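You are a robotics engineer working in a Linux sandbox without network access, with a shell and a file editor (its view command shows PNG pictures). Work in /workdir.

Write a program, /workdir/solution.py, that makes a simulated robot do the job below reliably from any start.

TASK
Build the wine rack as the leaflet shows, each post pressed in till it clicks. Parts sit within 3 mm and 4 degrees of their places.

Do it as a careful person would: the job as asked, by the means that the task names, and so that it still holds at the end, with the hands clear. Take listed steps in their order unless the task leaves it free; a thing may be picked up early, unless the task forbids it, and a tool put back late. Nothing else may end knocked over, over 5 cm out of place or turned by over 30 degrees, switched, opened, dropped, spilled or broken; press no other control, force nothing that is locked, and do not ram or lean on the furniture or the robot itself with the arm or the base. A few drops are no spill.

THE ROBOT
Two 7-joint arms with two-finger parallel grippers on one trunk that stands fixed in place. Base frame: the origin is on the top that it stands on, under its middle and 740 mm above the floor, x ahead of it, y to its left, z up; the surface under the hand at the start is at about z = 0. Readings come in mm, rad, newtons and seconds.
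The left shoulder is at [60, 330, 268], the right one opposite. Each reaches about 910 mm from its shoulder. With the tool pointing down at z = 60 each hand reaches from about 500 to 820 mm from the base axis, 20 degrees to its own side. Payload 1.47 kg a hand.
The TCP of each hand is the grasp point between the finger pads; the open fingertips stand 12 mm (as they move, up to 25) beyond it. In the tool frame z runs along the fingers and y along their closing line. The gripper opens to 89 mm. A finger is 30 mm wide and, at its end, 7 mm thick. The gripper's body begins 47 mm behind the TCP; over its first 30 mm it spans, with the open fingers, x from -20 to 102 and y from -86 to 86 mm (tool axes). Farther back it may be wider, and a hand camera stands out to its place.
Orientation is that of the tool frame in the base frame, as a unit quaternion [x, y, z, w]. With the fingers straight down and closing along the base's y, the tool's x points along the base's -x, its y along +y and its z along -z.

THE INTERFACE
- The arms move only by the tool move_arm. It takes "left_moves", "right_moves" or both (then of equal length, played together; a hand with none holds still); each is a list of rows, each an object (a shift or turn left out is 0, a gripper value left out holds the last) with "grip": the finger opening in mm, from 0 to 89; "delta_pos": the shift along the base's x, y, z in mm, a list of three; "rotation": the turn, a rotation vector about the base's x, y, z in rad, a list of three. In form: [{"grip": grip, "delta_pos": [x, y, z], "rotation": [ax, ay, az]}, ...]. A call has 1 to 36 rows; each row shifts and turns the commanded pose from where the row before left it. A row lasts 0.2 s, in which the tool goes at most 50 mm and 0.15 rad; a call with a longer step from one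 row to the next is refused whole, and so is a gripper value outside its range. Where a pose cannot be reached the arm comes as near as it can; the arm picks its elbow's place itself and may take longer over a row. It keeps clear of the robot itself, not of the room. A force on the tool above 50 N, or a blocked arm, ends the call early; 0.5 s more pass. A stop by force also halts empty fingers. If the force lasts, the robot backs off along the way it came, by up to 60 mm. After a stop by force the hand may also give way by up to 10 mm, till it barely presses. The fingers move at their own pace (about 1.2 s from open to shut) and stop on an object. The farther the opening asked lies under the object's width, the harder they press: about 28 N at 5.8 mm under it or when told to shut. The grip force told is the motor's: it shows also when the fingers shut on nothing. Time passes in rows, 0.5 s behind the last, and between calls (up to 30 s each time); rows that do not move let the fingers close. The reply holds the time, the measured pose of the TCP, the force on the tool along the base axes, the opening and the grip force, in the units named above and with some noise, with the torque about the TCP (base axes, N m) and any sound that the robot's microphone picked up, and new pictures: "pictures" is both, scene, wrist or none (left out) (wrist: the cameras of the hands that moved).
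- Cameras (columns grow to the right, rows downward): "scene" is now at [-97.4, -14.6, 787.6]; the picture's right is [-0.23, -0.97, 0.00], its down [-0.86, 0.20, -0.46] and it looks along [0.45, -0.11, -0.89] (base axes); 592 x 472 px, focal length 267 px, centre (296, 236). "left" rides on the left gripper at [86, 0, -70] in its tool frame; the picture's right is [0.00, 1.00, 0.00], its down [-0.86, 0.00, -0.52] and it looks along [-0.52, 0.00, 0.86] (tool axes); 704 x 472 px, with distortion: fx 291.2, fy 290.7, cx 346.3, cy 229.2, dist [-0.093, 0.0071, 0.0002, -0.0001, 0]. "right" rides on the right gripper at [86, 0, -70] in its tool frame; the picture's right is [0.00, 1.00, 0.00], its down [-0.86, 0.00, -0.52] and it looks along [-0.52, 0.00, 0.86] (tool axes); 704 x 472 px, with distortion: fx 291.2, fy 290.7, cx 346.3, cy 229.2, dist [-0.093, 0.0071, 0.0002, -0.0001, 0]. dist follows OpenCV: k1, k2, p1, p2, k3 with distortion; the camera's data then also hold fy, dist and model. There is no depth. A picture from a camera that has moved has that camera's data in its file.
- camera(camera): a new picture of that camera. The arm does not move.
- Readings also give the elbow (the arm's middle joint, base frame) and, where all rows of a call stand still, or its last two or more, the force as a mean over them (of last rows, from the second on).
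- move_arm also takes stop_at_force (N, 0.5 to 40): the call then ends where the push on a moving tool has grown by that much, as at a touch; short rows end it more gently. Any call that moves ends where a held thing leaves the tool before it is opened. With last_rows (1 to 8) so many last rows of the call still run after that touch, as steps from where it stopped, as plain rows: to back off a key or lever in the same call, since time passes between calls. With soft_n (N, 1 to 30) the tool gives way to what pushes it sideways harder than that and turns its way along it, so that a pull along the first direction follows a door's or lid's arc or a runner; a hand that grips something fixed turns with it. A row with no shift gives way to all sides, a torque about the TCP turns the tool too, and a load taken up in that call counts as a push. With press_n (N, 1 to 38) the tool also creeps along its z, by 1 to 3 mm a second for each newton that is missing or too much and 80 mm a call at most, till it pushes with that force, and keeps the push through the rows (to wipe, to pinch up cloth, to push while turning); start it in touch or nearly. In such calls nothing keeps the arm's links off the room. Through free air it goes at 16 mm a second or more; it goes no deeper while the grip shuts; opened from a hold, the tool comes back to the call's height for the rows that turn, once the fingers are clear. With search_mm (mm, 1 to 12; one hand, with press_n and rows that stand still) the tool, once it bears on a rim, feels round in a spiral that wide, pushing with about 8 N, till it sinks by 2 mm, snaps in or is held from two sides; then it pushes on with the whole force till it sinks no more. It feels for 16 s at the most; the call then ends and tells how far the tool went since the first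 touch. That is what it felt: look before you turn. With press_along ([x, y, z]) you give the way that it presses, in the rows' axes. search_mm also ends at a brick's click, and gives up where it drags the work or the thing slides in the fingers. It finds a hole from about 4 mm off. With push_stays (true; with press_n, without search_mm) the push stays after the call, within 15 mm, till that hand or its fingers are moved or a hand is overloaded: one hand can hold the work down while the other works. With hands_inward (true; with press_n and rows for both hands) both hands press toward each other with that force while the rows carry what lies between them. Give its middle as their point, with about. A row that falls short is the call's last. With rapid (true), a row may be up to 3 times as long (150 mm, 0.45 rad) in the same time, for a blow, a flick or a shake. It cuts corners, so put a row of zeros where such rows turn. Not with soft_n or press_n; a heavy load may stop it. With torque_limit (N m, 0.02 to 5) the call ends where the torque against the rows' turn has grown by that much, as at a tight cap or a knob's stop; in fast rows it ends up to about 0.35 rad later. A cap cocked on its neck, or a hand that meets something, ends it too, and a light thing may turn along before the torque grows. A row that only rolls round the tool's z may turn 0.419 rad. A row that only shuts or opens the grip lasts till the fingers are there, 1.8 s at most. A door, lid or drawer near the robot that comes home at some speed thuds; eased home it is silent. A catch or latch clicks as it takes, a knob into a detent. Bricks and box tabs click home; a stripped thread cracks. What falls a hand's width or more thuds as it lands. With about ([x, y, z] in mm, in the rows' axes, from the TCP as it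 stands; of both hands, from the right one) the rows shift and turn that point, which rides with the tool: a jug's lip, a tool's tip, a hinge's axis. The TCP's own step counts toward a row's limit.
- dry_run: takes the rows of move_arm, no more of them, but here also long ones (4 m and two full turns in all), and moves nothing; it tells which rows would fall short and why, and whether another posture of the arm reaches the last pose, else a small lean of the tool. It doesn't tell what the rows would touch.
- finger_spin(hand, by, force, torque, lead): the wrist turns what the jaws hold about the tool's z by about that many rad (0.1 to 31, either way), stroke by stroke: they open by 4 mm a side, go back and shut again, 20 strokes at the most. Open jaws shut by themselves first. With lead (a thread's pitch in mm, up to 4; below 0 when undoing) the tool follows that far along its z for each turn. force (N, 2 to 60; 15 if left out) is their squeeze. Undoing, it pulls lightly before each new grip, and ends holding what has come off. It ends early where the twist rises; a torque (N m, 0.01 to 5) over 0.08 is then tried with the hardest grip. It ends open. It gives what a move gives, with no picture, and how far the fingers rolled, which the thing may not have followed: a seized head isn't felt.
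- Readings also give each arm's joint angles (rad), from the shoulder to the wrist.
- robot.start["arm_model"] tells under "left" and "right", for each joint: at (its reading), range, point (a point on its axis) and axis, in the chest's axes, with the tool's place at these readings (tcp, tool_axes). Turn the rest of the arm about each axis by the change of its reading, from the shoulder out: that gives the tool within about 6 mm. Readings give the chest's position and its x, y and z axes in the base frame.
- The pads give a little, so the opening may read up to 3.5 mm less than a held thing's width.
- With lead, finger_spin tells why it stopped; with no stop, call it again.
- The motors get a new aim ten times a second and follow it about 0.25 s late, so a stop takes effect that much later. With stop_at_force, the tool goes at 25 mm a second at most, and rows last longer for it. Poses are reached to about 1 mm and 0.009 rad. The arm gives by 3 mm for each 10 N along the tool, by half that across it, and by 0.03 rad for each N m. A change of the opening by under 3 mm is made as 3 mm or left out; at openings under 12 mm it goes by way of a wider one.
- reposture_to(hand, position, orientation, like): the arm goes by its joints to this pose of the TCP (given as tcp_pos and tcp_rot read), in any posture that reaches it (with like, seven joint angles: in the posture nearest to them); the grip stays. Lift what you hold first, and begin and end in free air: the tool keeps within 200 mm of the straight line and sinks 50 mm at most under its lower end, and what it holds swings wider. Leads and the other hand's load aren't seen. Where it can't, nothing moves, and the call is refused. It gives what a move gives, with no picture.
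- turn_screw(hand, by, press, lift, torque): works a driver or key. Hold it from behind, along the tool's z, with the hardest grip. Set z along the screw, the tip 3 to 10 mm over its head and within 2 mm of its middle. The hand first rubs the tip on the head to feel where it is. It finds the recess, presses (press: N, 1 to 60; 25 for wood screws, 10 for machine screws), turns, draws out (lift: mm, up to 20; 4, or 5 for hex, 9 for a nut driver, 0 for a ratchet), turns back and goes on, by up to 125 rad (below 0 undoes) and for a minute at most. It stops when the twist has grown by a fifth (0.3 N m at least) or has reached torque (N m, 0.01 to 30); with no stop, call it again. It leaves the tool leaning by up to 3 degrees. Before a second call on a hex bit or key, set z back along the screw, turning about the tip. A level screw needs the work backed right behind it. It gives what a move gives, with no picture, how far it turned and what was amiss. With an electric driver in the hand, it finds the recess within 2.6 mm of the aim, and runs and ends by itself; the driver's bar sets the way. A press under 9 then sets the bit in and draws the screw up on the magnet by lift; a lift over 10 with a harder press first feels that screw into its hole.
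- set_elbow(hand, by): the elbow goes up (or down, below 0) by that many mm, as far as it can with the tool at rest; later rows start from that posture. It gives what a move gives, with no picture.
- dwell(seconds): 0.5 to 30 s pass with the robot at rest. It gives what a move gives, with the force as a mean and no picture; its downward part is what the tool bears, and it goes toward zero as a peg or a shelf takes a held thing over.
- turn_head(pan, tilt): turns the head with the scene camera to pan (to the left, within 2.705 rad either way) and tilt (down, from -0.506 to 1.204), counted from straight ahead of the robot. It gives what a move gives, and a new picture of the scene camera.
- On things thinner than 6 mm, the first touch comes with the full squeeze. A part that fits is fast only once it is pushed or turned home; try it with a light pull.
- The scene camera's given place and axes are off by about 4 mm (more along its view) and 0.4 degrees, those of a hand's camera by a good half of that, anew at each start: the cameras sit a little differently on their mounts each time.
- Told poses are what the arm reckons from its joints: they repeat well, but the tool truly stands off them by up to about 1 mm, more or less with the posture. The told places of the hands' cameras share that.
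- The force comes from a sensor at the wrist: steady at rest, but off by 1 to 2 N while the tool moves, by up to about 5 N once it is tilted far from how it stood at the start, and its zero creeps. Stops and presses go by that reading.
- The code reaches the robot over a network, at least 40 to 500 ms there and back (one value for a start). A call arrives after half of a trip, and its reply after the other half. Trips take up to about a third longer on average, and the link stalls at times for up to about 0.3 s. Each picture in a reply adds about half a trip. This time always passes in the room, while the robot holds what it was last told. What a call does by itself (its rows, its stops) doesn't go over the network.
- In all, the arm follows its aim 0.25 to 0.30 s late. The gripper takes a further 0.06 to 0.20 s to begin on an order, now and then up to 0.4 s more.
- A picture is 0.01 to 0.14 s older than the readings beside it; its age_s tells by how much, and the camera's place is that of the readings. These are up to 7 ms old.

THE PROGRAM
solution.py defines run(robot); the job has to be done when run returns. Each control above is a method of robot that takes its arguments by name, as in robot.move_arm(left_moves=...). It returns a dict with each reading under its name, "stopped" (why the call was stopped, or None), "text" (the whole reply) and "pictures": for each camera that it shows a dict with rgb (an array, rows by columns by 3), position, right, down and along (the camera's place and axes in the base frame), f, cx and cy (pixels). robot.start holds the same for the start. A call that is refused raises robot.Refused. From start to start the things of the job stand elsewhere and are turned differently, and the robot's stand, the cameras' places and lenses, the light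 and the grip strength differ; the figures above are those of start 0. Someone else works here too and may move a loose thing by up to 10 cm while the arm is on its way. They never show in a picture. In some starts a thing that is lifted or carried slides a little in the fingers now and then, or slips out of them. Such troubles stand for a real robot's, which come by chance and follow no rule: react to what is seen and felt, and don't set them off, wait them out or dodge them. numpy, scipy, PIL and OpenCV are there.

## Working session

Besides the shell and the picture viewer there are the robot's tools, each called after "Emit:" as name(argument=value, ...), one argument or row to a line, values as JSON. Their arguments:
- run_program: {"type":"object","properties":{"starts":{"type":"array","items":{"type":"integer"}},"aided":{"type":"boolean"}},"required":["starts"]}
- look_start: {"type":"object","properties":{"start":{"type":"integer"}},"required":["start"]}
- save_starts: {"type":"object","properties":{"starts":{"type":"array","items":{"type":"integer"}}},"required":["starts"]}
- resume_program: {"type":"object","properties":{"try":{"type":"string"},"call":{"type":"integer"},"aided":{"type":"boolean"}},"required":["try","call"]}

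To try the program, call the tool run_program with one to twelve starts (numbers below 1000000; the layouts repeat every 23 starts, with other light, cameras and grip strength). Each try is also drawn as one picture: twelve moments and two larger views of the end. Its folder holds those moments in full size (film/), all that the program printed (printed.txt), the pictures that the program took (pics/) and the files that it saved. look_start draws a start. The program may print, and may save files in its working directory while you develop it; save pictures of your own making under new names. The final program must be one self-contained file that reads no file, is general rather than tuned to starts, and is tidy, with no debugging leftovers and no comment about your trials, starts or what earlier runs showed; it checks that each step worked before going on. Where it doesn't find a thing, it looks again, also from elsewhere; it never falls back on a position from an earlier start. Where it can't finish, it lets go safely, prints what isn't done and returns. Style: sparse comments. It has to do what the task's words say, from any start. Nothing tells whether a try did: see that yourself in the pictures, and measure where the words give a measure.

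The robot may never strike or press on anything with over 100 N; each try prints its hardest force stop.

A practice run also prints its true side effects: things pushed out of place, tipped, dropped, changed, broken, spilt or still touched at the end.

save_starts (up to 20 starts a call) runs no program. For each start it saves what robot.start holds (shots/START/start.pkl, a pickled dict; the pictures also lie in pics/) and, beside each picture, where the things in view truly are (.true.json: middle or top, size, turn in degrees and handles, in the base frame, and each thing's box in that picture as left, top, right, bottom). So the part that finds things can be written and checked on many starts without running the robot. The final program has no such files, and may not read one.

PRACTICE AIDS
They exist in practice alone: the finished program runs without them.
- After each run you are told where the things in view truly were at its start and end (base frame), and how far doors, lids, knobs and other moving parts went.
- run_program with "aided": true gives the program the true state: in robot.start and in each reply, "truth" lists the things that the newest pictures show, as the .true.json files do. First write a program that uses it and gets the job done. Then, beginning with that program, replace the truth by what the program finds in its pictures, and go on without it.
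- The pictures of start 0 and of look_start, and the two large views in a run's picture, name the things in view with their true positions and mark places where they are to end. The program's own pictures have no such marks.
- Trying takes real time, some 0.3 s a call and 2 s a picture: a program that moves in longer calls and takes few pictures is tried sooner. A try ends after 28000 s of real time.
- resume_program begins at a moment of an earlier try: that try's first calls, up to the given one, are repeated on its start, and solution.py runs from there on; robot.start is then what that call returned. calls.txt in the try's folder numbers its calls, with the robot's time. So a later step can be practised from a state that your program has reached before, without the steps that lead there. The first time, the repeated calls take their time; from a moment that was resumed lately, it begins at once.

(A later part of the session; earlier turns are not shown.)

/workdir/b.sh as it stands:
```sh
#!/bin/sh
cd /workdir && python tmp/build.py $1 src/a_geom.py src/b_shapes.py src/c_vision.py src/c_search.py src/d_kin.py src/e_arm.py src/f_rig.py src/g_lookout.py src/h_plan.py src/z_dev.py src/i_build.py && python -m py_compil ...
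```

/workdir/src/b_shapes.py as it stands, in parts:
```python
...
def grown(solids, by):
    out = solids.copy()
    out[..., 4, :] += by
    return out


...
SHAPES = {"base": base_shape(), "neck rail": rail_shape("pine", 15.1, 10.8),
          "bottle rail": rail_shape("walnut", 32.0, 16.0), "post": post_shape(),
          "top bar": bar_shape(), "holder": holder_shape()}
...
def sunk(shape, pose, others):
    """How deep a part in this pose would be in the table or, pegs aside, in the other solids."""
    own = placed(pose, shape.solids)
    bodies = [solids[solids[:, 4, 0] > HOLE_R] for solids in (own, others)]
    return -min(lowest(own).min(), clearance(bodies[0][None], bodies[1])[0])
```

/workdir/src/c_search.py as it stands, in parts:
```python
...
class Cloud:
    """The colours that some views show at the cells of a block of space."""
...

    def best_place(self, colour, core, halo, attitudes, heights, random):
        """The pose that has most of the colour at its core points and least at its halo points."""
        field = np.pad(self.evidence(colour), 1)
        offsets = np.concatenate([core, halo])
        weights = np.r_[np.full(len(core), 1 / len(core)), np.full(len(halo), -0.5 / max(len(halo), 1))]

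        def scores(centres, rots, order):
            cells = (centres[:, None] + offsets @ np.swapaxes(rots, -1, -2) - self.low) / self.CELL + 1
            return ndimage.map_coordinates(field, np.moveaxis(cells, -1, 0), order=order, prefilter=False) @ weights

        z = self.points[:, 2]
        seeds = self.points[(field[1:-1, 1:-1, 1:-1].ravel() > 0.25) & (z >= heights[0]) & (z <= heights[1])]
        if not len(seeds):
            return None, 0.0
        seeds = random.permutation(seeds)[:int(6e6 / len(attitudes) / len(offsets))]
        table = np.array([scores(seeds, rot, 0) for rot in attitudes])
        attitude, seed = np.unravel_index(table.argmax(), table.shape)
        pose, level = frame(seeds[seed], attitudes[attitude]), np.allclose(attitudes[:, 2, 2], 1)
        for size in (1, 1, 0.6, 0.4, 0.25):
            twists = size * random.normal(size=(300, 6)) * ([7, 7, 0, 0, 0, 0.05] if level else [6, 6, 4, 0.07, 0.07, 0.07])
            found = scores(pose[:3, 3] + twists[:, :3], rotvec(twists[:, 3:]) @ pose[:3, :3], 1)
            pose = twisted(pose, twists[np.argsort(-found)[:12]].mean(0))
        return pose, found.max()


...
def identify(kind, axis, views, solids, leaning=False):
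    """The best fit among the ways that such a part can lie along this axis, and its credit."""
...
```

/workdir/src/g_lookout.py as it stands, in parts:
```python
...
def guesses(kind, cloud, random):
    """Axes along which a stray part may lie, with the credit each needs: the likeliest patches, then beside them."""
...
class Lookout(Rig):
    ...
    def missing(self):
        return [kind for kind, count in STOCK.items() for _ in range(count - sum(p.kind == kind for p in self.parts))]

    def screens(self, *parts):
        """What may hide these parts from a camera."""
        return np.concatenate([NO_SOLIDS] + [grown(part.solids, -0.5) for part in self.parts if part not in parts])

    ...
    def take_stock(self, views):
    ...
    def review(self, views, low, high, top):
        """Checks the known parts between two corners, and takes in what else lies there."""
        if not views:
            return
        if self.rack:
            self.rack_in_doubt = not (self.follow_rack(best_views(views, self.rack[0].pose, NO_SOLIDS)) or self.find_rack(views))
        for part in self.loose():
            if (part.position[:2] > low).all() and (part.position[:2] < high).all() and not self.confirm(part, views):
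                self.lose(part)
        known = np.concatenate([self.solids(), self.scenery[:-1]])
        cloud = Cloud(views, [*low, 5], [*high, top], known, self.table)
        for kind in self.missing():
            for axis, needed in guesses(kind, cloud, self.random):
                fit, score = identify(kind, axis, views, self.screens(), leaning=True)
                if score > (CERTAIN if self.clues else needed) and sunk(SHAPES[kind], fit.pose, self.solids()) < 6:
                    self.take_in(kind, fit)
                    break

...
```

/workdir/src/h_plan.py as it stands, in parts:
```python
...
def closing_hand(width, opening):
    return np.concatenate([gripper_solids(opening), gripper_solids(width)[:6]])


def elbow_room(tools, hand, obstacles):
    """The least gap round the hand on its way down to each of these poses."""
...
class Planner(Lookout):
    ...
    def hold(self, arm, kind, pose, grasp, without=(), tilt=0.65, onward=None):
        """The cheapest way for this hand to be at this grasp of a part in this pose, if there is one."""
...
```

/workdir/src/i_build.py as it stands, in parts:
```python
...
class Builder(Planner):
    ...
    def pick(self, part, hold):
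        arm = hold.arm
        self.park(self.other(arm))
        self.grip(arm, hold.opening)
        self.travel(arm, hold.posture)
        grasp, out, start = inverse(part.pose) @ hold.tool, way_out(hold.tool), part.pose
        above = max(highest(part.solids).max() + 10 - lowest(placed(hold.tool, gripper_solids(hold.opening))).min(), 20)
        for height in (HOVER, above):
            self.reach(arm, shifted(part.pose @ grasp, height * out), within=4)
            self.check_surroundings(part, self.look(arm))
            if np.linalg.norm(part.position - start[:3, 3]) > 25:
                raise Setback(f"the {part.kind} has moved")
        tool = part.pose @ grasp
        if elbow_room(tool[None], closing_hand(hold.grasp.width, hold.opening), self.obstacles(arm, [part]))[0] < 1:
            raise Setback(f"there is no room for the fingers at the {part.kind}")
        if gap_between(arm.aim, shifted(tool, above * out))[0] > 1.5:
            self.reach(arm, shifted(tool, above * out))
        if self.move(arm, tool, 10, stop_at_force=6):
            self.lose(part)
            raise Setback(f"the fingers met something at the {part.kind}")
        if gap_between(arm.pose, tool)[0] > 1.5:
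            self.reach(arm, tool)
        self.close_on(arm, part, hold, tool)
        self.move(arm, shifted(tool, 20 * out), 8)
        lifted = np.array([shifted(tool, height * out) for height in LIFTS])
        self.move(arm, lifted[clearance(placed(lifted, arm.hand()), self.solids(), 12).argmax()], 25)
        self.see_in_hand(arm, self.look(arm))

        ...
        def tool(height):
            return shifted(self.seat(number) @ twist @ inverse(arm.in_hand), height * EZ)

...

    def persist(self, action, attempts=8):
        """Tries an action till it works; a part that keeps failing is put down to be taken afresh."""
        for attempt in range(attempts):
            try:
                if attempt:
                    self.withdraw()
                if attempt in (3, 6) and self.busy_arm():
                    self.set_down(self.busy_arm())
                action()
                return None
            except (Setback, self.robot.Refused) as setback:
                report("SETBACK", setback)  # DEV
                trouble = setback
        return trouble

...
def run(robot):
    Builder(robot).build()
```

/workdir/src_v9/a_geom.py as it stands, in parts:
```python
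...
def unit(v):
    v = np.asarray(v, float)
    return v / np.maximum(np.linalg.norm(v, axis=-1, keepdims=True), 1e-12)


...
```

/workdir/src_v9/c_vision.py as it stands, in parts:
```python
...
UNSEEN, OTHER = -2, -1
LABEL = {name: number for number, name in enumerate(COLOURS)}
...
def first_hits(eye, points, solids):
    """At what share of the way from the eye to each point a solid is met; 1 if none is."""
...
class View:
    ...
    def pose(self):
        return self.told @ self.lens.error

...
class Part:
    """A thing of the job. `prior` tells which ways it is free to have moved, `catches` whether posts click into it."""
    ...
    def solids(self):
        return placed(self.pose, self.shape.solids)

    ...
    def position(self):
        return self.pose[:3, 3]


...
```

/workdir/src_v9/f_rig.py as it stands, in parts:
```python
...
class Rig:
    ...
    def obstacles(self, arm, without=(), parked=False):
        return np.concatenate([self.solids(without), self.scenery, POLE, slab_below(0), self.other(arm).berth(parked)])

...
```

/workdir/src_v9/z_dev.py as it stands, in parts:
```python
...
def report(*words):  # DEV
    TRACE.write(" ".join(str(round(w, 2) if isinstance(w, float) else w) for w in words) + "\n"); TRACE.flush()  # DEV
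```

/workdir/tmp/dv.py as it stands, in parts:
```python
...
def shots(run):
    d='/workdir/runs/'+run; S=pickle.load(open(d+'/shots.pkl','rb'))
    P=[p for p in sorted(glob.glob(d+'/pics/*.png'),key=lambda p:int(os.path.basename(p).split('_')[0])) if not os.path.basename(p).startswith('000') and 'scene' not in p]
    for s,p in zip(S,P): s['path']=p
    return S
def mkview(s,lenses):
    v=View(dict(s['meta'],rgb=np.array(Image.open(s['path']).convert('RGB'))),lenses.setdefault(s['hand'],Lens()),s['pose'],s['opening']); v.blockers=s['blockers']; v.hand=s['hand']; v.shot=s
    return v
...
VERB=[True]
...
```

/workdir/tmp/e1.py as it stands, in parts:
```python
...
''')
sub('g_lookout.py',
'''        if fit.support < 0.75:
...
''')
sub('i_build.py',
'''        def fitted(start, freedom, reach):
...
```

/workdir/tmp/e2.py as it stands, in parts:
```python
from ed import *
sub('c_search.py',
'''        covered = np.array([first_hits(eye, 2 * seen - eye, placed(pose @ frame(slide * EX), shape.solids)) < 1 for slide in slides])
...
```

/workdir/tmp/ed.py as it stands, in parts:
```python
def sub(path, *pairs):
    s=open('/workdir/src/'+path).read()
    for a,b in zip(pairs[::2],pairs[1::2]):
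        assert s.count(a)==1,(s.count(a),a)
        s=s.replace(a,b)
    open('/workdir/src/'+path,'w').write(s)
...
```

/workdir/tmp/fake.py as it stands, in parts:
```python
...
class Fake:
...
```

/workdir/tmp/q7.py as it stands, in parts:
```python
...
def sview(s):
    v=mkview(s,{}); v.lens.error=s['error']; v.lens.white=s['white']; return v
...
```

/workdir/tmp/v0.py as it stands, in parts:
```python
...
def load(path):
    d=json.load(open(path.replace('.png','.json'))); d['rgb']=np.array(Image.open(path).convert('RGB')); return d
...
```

```bash
cd /workdir/tmp && python - <<'EOF'
from ed import sub
sub('i_build.py', '''        if elbow_room(tool[None], closing_hand(hold.grasp.width, hold.opening), self.obstacles(arm, [part]))[0] < 1:
''', '''        if elbow_room(tool[None], closing_hand(hold.grasp.width, hold.opening), obstacles)[0] < 1:
''', '''        tool = part.pose @ grasp
        if elbow''', '''        tool, obstacles = part.pose @ grasp, self.obstacles(arm, [part], parked=True)
        if elbow''', 'attempts=8', 'attempts=12', 'if attempt in (3, 6) and', 'if attempt in (3, 6, 9) and')
sub('c_search.py', '''    def best_place(self''', '''    def discount(self, views, part):
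        """Erases the colour that comes from a known part behind the cells."""
        for view, labels in zip(views, self.labels):
            eye, cells = view.pose[:3, 3], np.flatnonzero(labels == LABEL[part.shape.colour])
            behind = first_hits(eye, eye + 2000 * unit(self.points[cells] - eye), grown(part.solids, 2)) < 1
            labels[cells[behind]] = OTHER

    def best_place(self''')
sub('g_lookout.py', '''known, self.table)
        for kind in self.missing():
''', '''known, self.table)
        for part in self.parts:
            if part.kind in self.missing():
                cloud.discount(views, part)
        for kind in self.missing():
''')
EOF
cat > w5.py <<'EOF'
from c3 import *
from q7 import sview
from multiprocessing import Pool
import copy
def groups(S):
    G=[];cur=[]
    for s in S:
        n=len(s['parts'])
        if 0<n<19 and s['opening']>85 and (not cur or (len(cur[0]['parts'])==n and len(cur)<4 and np.linalg.norm(np.array(s['meta']['position'][:2])-cur[0]['meta']['position'][:2])<290)): cur.append(s)
        else:
            if len(cur)>2: G.append(cur)
            cur=[s] if 0<n<19 and s['opening']>85 else []
    return G
def job(run):
    VERB[0]=False; S=shots(run); G=groups(S); out=[]
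    if not G: return out
    n=sum(not x['parts'] for x in S); Ls={}
    L=Lookout(Fake(int(run.split('start')[1]))); f=f'/workdir/tmp/cache_{run}.pkl'
    if not os.path.exists(f): L.take_stock([mkview(x,Ls) for x in S[:n]]); pickle.dump((L.table,L.scenery),open(f,'wb'))
    L.table,L.scenery=pickle.load(open(f,'rb'))
    for g in G:
        V=[sview(s) for s in g]; L.parts=[Part(k,p) for k,p,h in g[0]['parts']]; kind=L.missing()[0]
        later=[s for s in S if s['n']>g[-1]['n'] and len(s['parts'])==19][:2]
        true=[p for k,p,h in later[-1]['parts'] if k==kind][-1] if later else np.eye(4)
        spot=np.mean([v.pose[:3,3] for v in V],0); low,high=np.maximum(spot[:2]-240,L.table[0]),np.minimum(spot[:2]+240,L.table[1])
        top=80+max([30]+[p.position[2] for p in L.parts if p.position[2]>60 or p.kind!='post'])
        cloud0=Cloud(V,[*low,5],[*high,top],np.concatenate([L.solids(),L.scenery[:-1]]),L.table); res=[]
        for new in (0,1):
            cloud=copy.deepcopy(cloud0); t=time.time()
            for p in L.parts:
                if new and p.kind==kind: cloud.discount(V,p)
            t=time.time()-t; r='none'; k=-1
            for k,(axis,needed) in enumerate(itertools.islice(guesses(kind,cloud,np.random.default_rng(1)),7)):
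                fit,score=identify(kind,axis,V,L.screens(),True)
                if score>needed and sunk(SHAPES[kind],fit.pose,L.solids())<6:
                    r='%.2f off %3.0f'%(score,np.linalg.norm(fit.pose[:3,3]-true[:3,3])); break
            res.append('#%d %-13s'%(k,r))
        out.append('%s %d %-11s d%3.0f  %s  %.1fs'%(run,g[0]['n'],kind,np.abs(true[:2,3]-spot[:2]).max(),' | '.join(res),t))
    return out
if __name__=='__main__':
    runs=[os.path.basename(r) for r in sorted(glob.glob('/workdir/runs/'+sys.argv[1]))]
    for r in Pool(2).imap(job,runs):
        for l in r: print(l,flush=True)
EOF
python w5.py '03[2-579]_*' > w5.txt 2>&1; cat w5.txt
```

```text
Still running in the background as job /tmp/bash_jobs.1000/cdd75f368999 (pid 6215).
```

```bash
cd /workdir/tmp; sed 's/_start/_/; s/  */ /g' w5.txt
```

```text
032_159 313 neck rail d313 #6 none | #1 0.52 off 616 0.0s
032_159 324 neck rail d 24 #0 0.87 off 1 | #0 0.87 off 1 0.1s
032_168 48 neck rail d 50 #0 0.93 off 0 | #0 0.93 off 0 0.0s
032_171 230 post d 24 #2 0.88 off 0 | #2 0.87 off 0 0.1s
032_172 53 neck rail d 19 #0 0.95 off 0 | #0 0.95 off 0 0.0s
032_176 334 top bar d 23 #0 0.81 off 1 | #0 0.81 off 1 0.0s
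032_178 183 neck rail d332 #6 none | #0 0.55 off 112 0.0s
032_178 192 neck rail d 23 #0 0.81 off 1 | #0 0.81 off 1 0.1s
033_179 471 top bar d 24 #0 0.78 off 0 | #0 0.78 off 0 0.0s
033_180 428 top bar d 3 #0 0.75 off 1 | #0 0.75 off 1 0.0s
033_181 185 neck rail d 75 #0 0.86 off 1 | #0 0.86 off 1 0.1s
033_181 362 bottle rail d315 #6 none | #6 none 0.0s
033_181 373 bottle rail d 33 #0 0.89 off 1 | #0 0.89 off 1 0.0s
033_181 441 top bar d 17 #0 0.78 off 1 | #0 0.78 off 1 0.0s
033_182 388 top bar d 7 #0 0.77 off 1 | #0 0.77 off 1 0.0s
033_183 431 top bar d 40 #0 0.73 off 0 | #0 0.73 off 0 0.0s
033_184 389 top bar d 40 #0 0.81 off 1 | #0 0.81 off 1 0.0s
033_185 71 bottle rail d 95 #0 0.93 off 1 | #0 0.93 off 1 0.0s
033_185 474 top bar d 23 #0 0.72 off 1 | #0 0.72 off 1 0.0s
033_186 457 top bar d 22 #0 0.82 off 0 | #0 0.82 off 0 0.0s
034_188 207 bottle rail d243 #0 0.88 off 1 | #0 0.88 off 1 0.0s
034_188 217 bottle rail d 26 #0 0.88 off 0 | #0 0.88 off 0 0.1s
034_192 184 neck rail d 42 #1 0.84 off 1 | #0 0.84 off 1 0.1s
034_194 53 neck rail d110 #0 0.85 off 0 | #0 0.85 off 0 0.0s
034_196 49 neck rail d 54 #0 0.80 off 1 | #0 0.83 off 0 0.0s
034_197 242 neck rail d 23 #0 0.87 off 0 | #0 0.87 off 0 0.0s
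035_205 199 bottle rail d 69 #0 0.82 off 1 | #0 0.82 off 1 0.1s
035_208 53 neck rail d 43 #0 0.86 off 1 | #0 0.86 off 1 0.0s
035_210 319 neck rail d280 #0 0.91 off 0 | #0 0.86 off 2 0.1s
035_210 361 bottle rail d322 #6 none | #6 none 0.0s
035_210 371 bottle rail d 29 #0 0.85 off 1 | #0 0.85 off 1 0.1s
037_202 71 bottle rail d 73 #0 0.89 off 0 | #0 0.89 off 0 0.0s
037_202 195 neck rail d 21 #0 0.59 off 0 | #0 0.60 off 0 0.1s
037_214 354 bottle rail d106 #0 0.90 off 0 | #0 0.90 off 0 0.0s
037_215 53 neck rail d 18 #0 0.85 off 1 | #0 0.85 off 1 0.0s
037_216 371 top bar d156 #0 0.90 off 1 | #0 0.90 off 1 0.0s
037_219 359 bottle rail d353 #6 none | #6 none 0.0s
037_219 370 bottle rail d102 #0 0.81 off 1 | #0 0.81 off 1 0.0s
037_219 524 top bar d266 #6 none | #6 none 0.0s
037_219 546 top bar d 53 #0 0.95 off 1 | #0 0.95 off 1 0.0s
037_219 605 top bar d 73 #0 0.81 off 1 | #0 0.81 off 1 0.0s
037_219 629 top bar d488 #6 none | #6 none 0.0s
037_219 640 top bar d 29 #0 0.83 off 1 | #0 0.83 off 1 0.0s
039_232 370 top bar d364 #-1 none | #-1 none 0.0s
039_232 382 top bar d 32 #0 0.83 off 1 | #0 0.83 off 1 0.0s
039_232 452 top bar d299 #6 none | #1 0.53 off 149 0.0s
039_232 462 top bar d 47 #0 0.82 off 1 | #0 0.82 off 1 0.0s
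039_232 488 top bar d316 #3 0.54 off 179 | #1 0.53 off 259 0.0s
039_232 504 top bar d 48 #0 0.82 off 9 | #0 0.82 off 9 0.0s
039_233 363 top bar d419 #6 none | #4 none 0.0s
039_233 372 top bar d110 #0 0.85 off 0 | #0 0.85 off 0 0.0s
039_233 454 top bar d331 #2 0.56 off 79 | #4 none 0.0s
039_233 463 top bar d 22 #0 0.84 off 1 | #0 0.84 off 1 0.0s
039_233 488 top bar d384 #6 none | #6 none 0.0s
039_233 497 top bar d 15 #0 0.81 off 1 | #0 0.81 off 1 0.0s
039_234 371 top bar d488 #0 0.59 off 395 | #6 none 0.0s
039_234 384 top bar d259 #0 0.89 off 0 | #0 0.89 off 0 0.0s
039_234 453 top bar d400 #6 none | #-1 none 0.0s
039_234 462 top bar d 12 #0 0.79 off 1 | #0 0.79 off 1 0.0s
039_234 488 top bar d216 #0 0.78 off 0 | #0 0.78 off 0 0.0s
039_236 360 top bar d308 #6 none | #4 none 0.0s
039_236 369 top bar d 29 #0 0.80 off 2 | #0 0.80 off 2 0.0s
039_236 440 top bar d253 #6 none | #2 0.67 off 3 0.0s
039_236 449 top bar d 83 #0 0.80 off 1 | #0 0.80 off 1 0.0s
039_236 480 top bar d247 #0 0.56 off 148 | #0 0.57 off 80 0.0s
039_236 489 top bar d 25 #0 0.76 off 1 | #0 0.76 off 1 0.0s
039_236 513 top bar d 62 #0 0.79 off 1 | #0 0.79 off 1 0.0s
039_237 385 top bar d277 #6 none | #6 none 0.0s
039_237 397 top bar d 65 #0 0.86 off 0 | #0 0.86 off 0 0.0s
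039_237 463 top bar d308 #6 none | #4 none 0.0s
039_237 476 top bar d 47 #0 0.78 off 1 | #0 0.78 off 1 0.0s
039_237 502 top bar d377 #6 none | #-1 none 0.0s
039_237 514 top bar d 77 #0 0.88 off 1 | #0 0.88 off 1 0.0s
039_238 374 top bar d386 #6 none | #-1 none 0.0s
039_238 383 top bar d 40 #0 0.81 off 0 | #0 0.81 off 0 0.0s
039_238 401 top bar d 93 #0 0.71 off 0 | #0 0.71 off 0 0.0s
039_238 491 top bar d371 #6 none | #4 none 0.0s
039_238 501 top bar d 36 #0 0.74 off 1 | #0 0.74 off 1 0.0s
039_238 527 top bar d383 #6 none | #6 none 0.0s
039_238 538 top bar d 35 #0 0.74 off 1 | #0 0.74 off 1 0.0s
039_239 366 top bar d264 #6 none | #6 none 0.0s
039_239 389 top bar d490 #6 none | #6 none 0.0s
039_239 400 top bar d 53 #0 0.71 off 1 | #0 0.71 off 1 0.0s
039_239 539 top bar d316 #0 0.64 off 479 | #0 0.51 off 134 0.0s
039_239 551 top bar d 38 #0 0.72 off 1 | #0 0.72 off 1 0.0s
039_240 375 top bar d213 #6 none | #6 none 0.0s
039_240 384 top bar d 35 #0 0.87 off 0 | #0 0.87 off 0 0.0s
039_240 457 top bar d259 #6 none | #6 none 0.0s
039_240 466 top bar d 91 #0 0.80 off 2 | #0 0.80 off 2 0.0s
039_240 492 top bar d292 #6 none | #0 0.50 off 58 0.0s
```

```bash
cd /workdir/tmp && python - <<'EOF'
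from ed import sub
sub('i_build.py', '''                report("SETBACK", setback)  # DEV
''', '''                report("SETBACK", setback)  # DEV
                print(f"Setback: {setback}.")
''')
EOF
cd /workdir && ./b.sh -final && cp -r src src_v10 && diff tmp/solution_final_038.py solution.py
```

```text
2210 solution.py
81a82
> BAR_MIDDLE = PEG_LENGTH / 2
228,229c229,230
<         shape.paint(xs, [s * side], [7], s * EY)
<         shape.paint(xs, [-5, 5], [7 + 9 * s], s * EZ)
---
>         shape.paint(xs, [s * side], [BAR_MIDDLE], s * EY)
>         shape.paint(xs, [-5, 5], [BAR_MIDDLE + 9 * s], s * EZ)
704a706,712
>     def discount(self, views, part):
>         """Erases the colour that comes from a known part behind the cells."""
>         for view, labels in zip(views, self.labels):
>             eye, cells = view.pose[:3, 3], np.flatnonzero(labels == LABEL[part.shape.colour])
>             behind = first_hits(eye, eye + 2000 * unit(self.points[cells] - eye), grown(part.solids, 2)) < 1
>             labels[cells[behind]] = OTHER
> 
754c762
<     height, off = (16, 7) if kind == "top bar" else (18, 0)
---
>     height, off = (16, BAR_MIDDLE) if kind == "top bar" else (18, 0)
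762c770
<     return [axis @ turn(EX, k * np.pi / 4) @ frame(-7 * EZ * (kind == "top bar")) for k in range(8)]
---
>     return [axis @ turn(EX, k * np.pi / 4) @ frame(-BAR_MIDDLE * EZ * (kind == "top bar")) for k in range(8)]
802c810
<     spots, slides = apply(pose, lattice(np.arange(-190, 191, 2), [0], [7])), np.arange(-110, 111, 2)
---
>     spots, slides = apply(pose, lattice(np.arange(-190, 191, 2), [0], [BAR_MIDDLE])), np.arange(-110, 111, 2)
825,826c833,838
< def turned_over(shape, fit, views, solids):
<     return Fit(shape, fit.pose @ turn(EX, np.pi), views, solids, fit.prior)
---
> def turned_over(kind, fit, views, solids):
>     """The best fit with another face up, for a part that would then look much the same."""
>     middle, quarters = (BAR_MIDDLE, (1, 2, 3)) if kind == "top bar" else (0, (2,) if kind in RAILS else ())
>     poses = [fit.pose @ frame(middle * EZ) @ turn(EX, k * np.pi / 2) @ frame(-middle * EZ) for k in quarters]
>     fits = [Fit(SHAPES[kind], pose, views, solids, fit.prior) for pose in poses]
>     return max(fits, key=lambda other: other.evidence, default=fit)
842,843c854
<     if kind in RAILS:
<         best = max(best, turned_over(shape, best, views, solids), key=lambda fit: fit.evidence)
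---
>     best = max(best, turned_over(kind, best, views, solids), key=lambda fit: fit.evidence)
1501a1513,1515
>         for part in self.parts:
>             if part.kind in self.missing():
>                 cloud.discount(views, part)
1531c1545
<         if part.kind in RAILS and turned_over(part.shape, fit, views, screens).evidence > fit.evidence + 15:
---
>         if turned_over(part.kind, fit, views, screens).evidence > fit.evidence + (15 if part.kind in RAILS else 8):
1592c1606
<         height, middle = (18.0, 7) if kind == "top bar" else (RAIL_HEIGHT, 0)
---
>         height, middle = (18.0, BAR_MIDDLE) if kind == "top bar" else (RAIL_HEIGHT, 0)
1839,1840c1853,1854
<         tool = part.pose @ grasp
<         if elbow_room(tool[None], closing_hand(hold.grasp.width, hold.opening), self.obstacles(arm, [part]))[0] < 1:
---
>         tool, obstacles = part.pose @ grasp, self.obstacles(arm, [part], parked=True)
>         if elbow_room(tool[None], closing_hand(hold.grasp.width, hold.opening), obstacles)[0] < 1:
1869c1883
<         if not -4 < arm.opening - hold.grasp.width < 3:
---
>         if not -3.5 < arm.opening - hold.grasp.width < 3:
2157c2171
<     def persist(self, action, attempts=8):
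---
>     def persist(self, action, attempts=12):
2163c2177
<                 if attempt in (3, 6) and self.busy_arm():
---
>                 if attempt in (3, 6, 9) and self.busy_arm():
2167a2182
>                 print(f"Setback: {setback}.")
```

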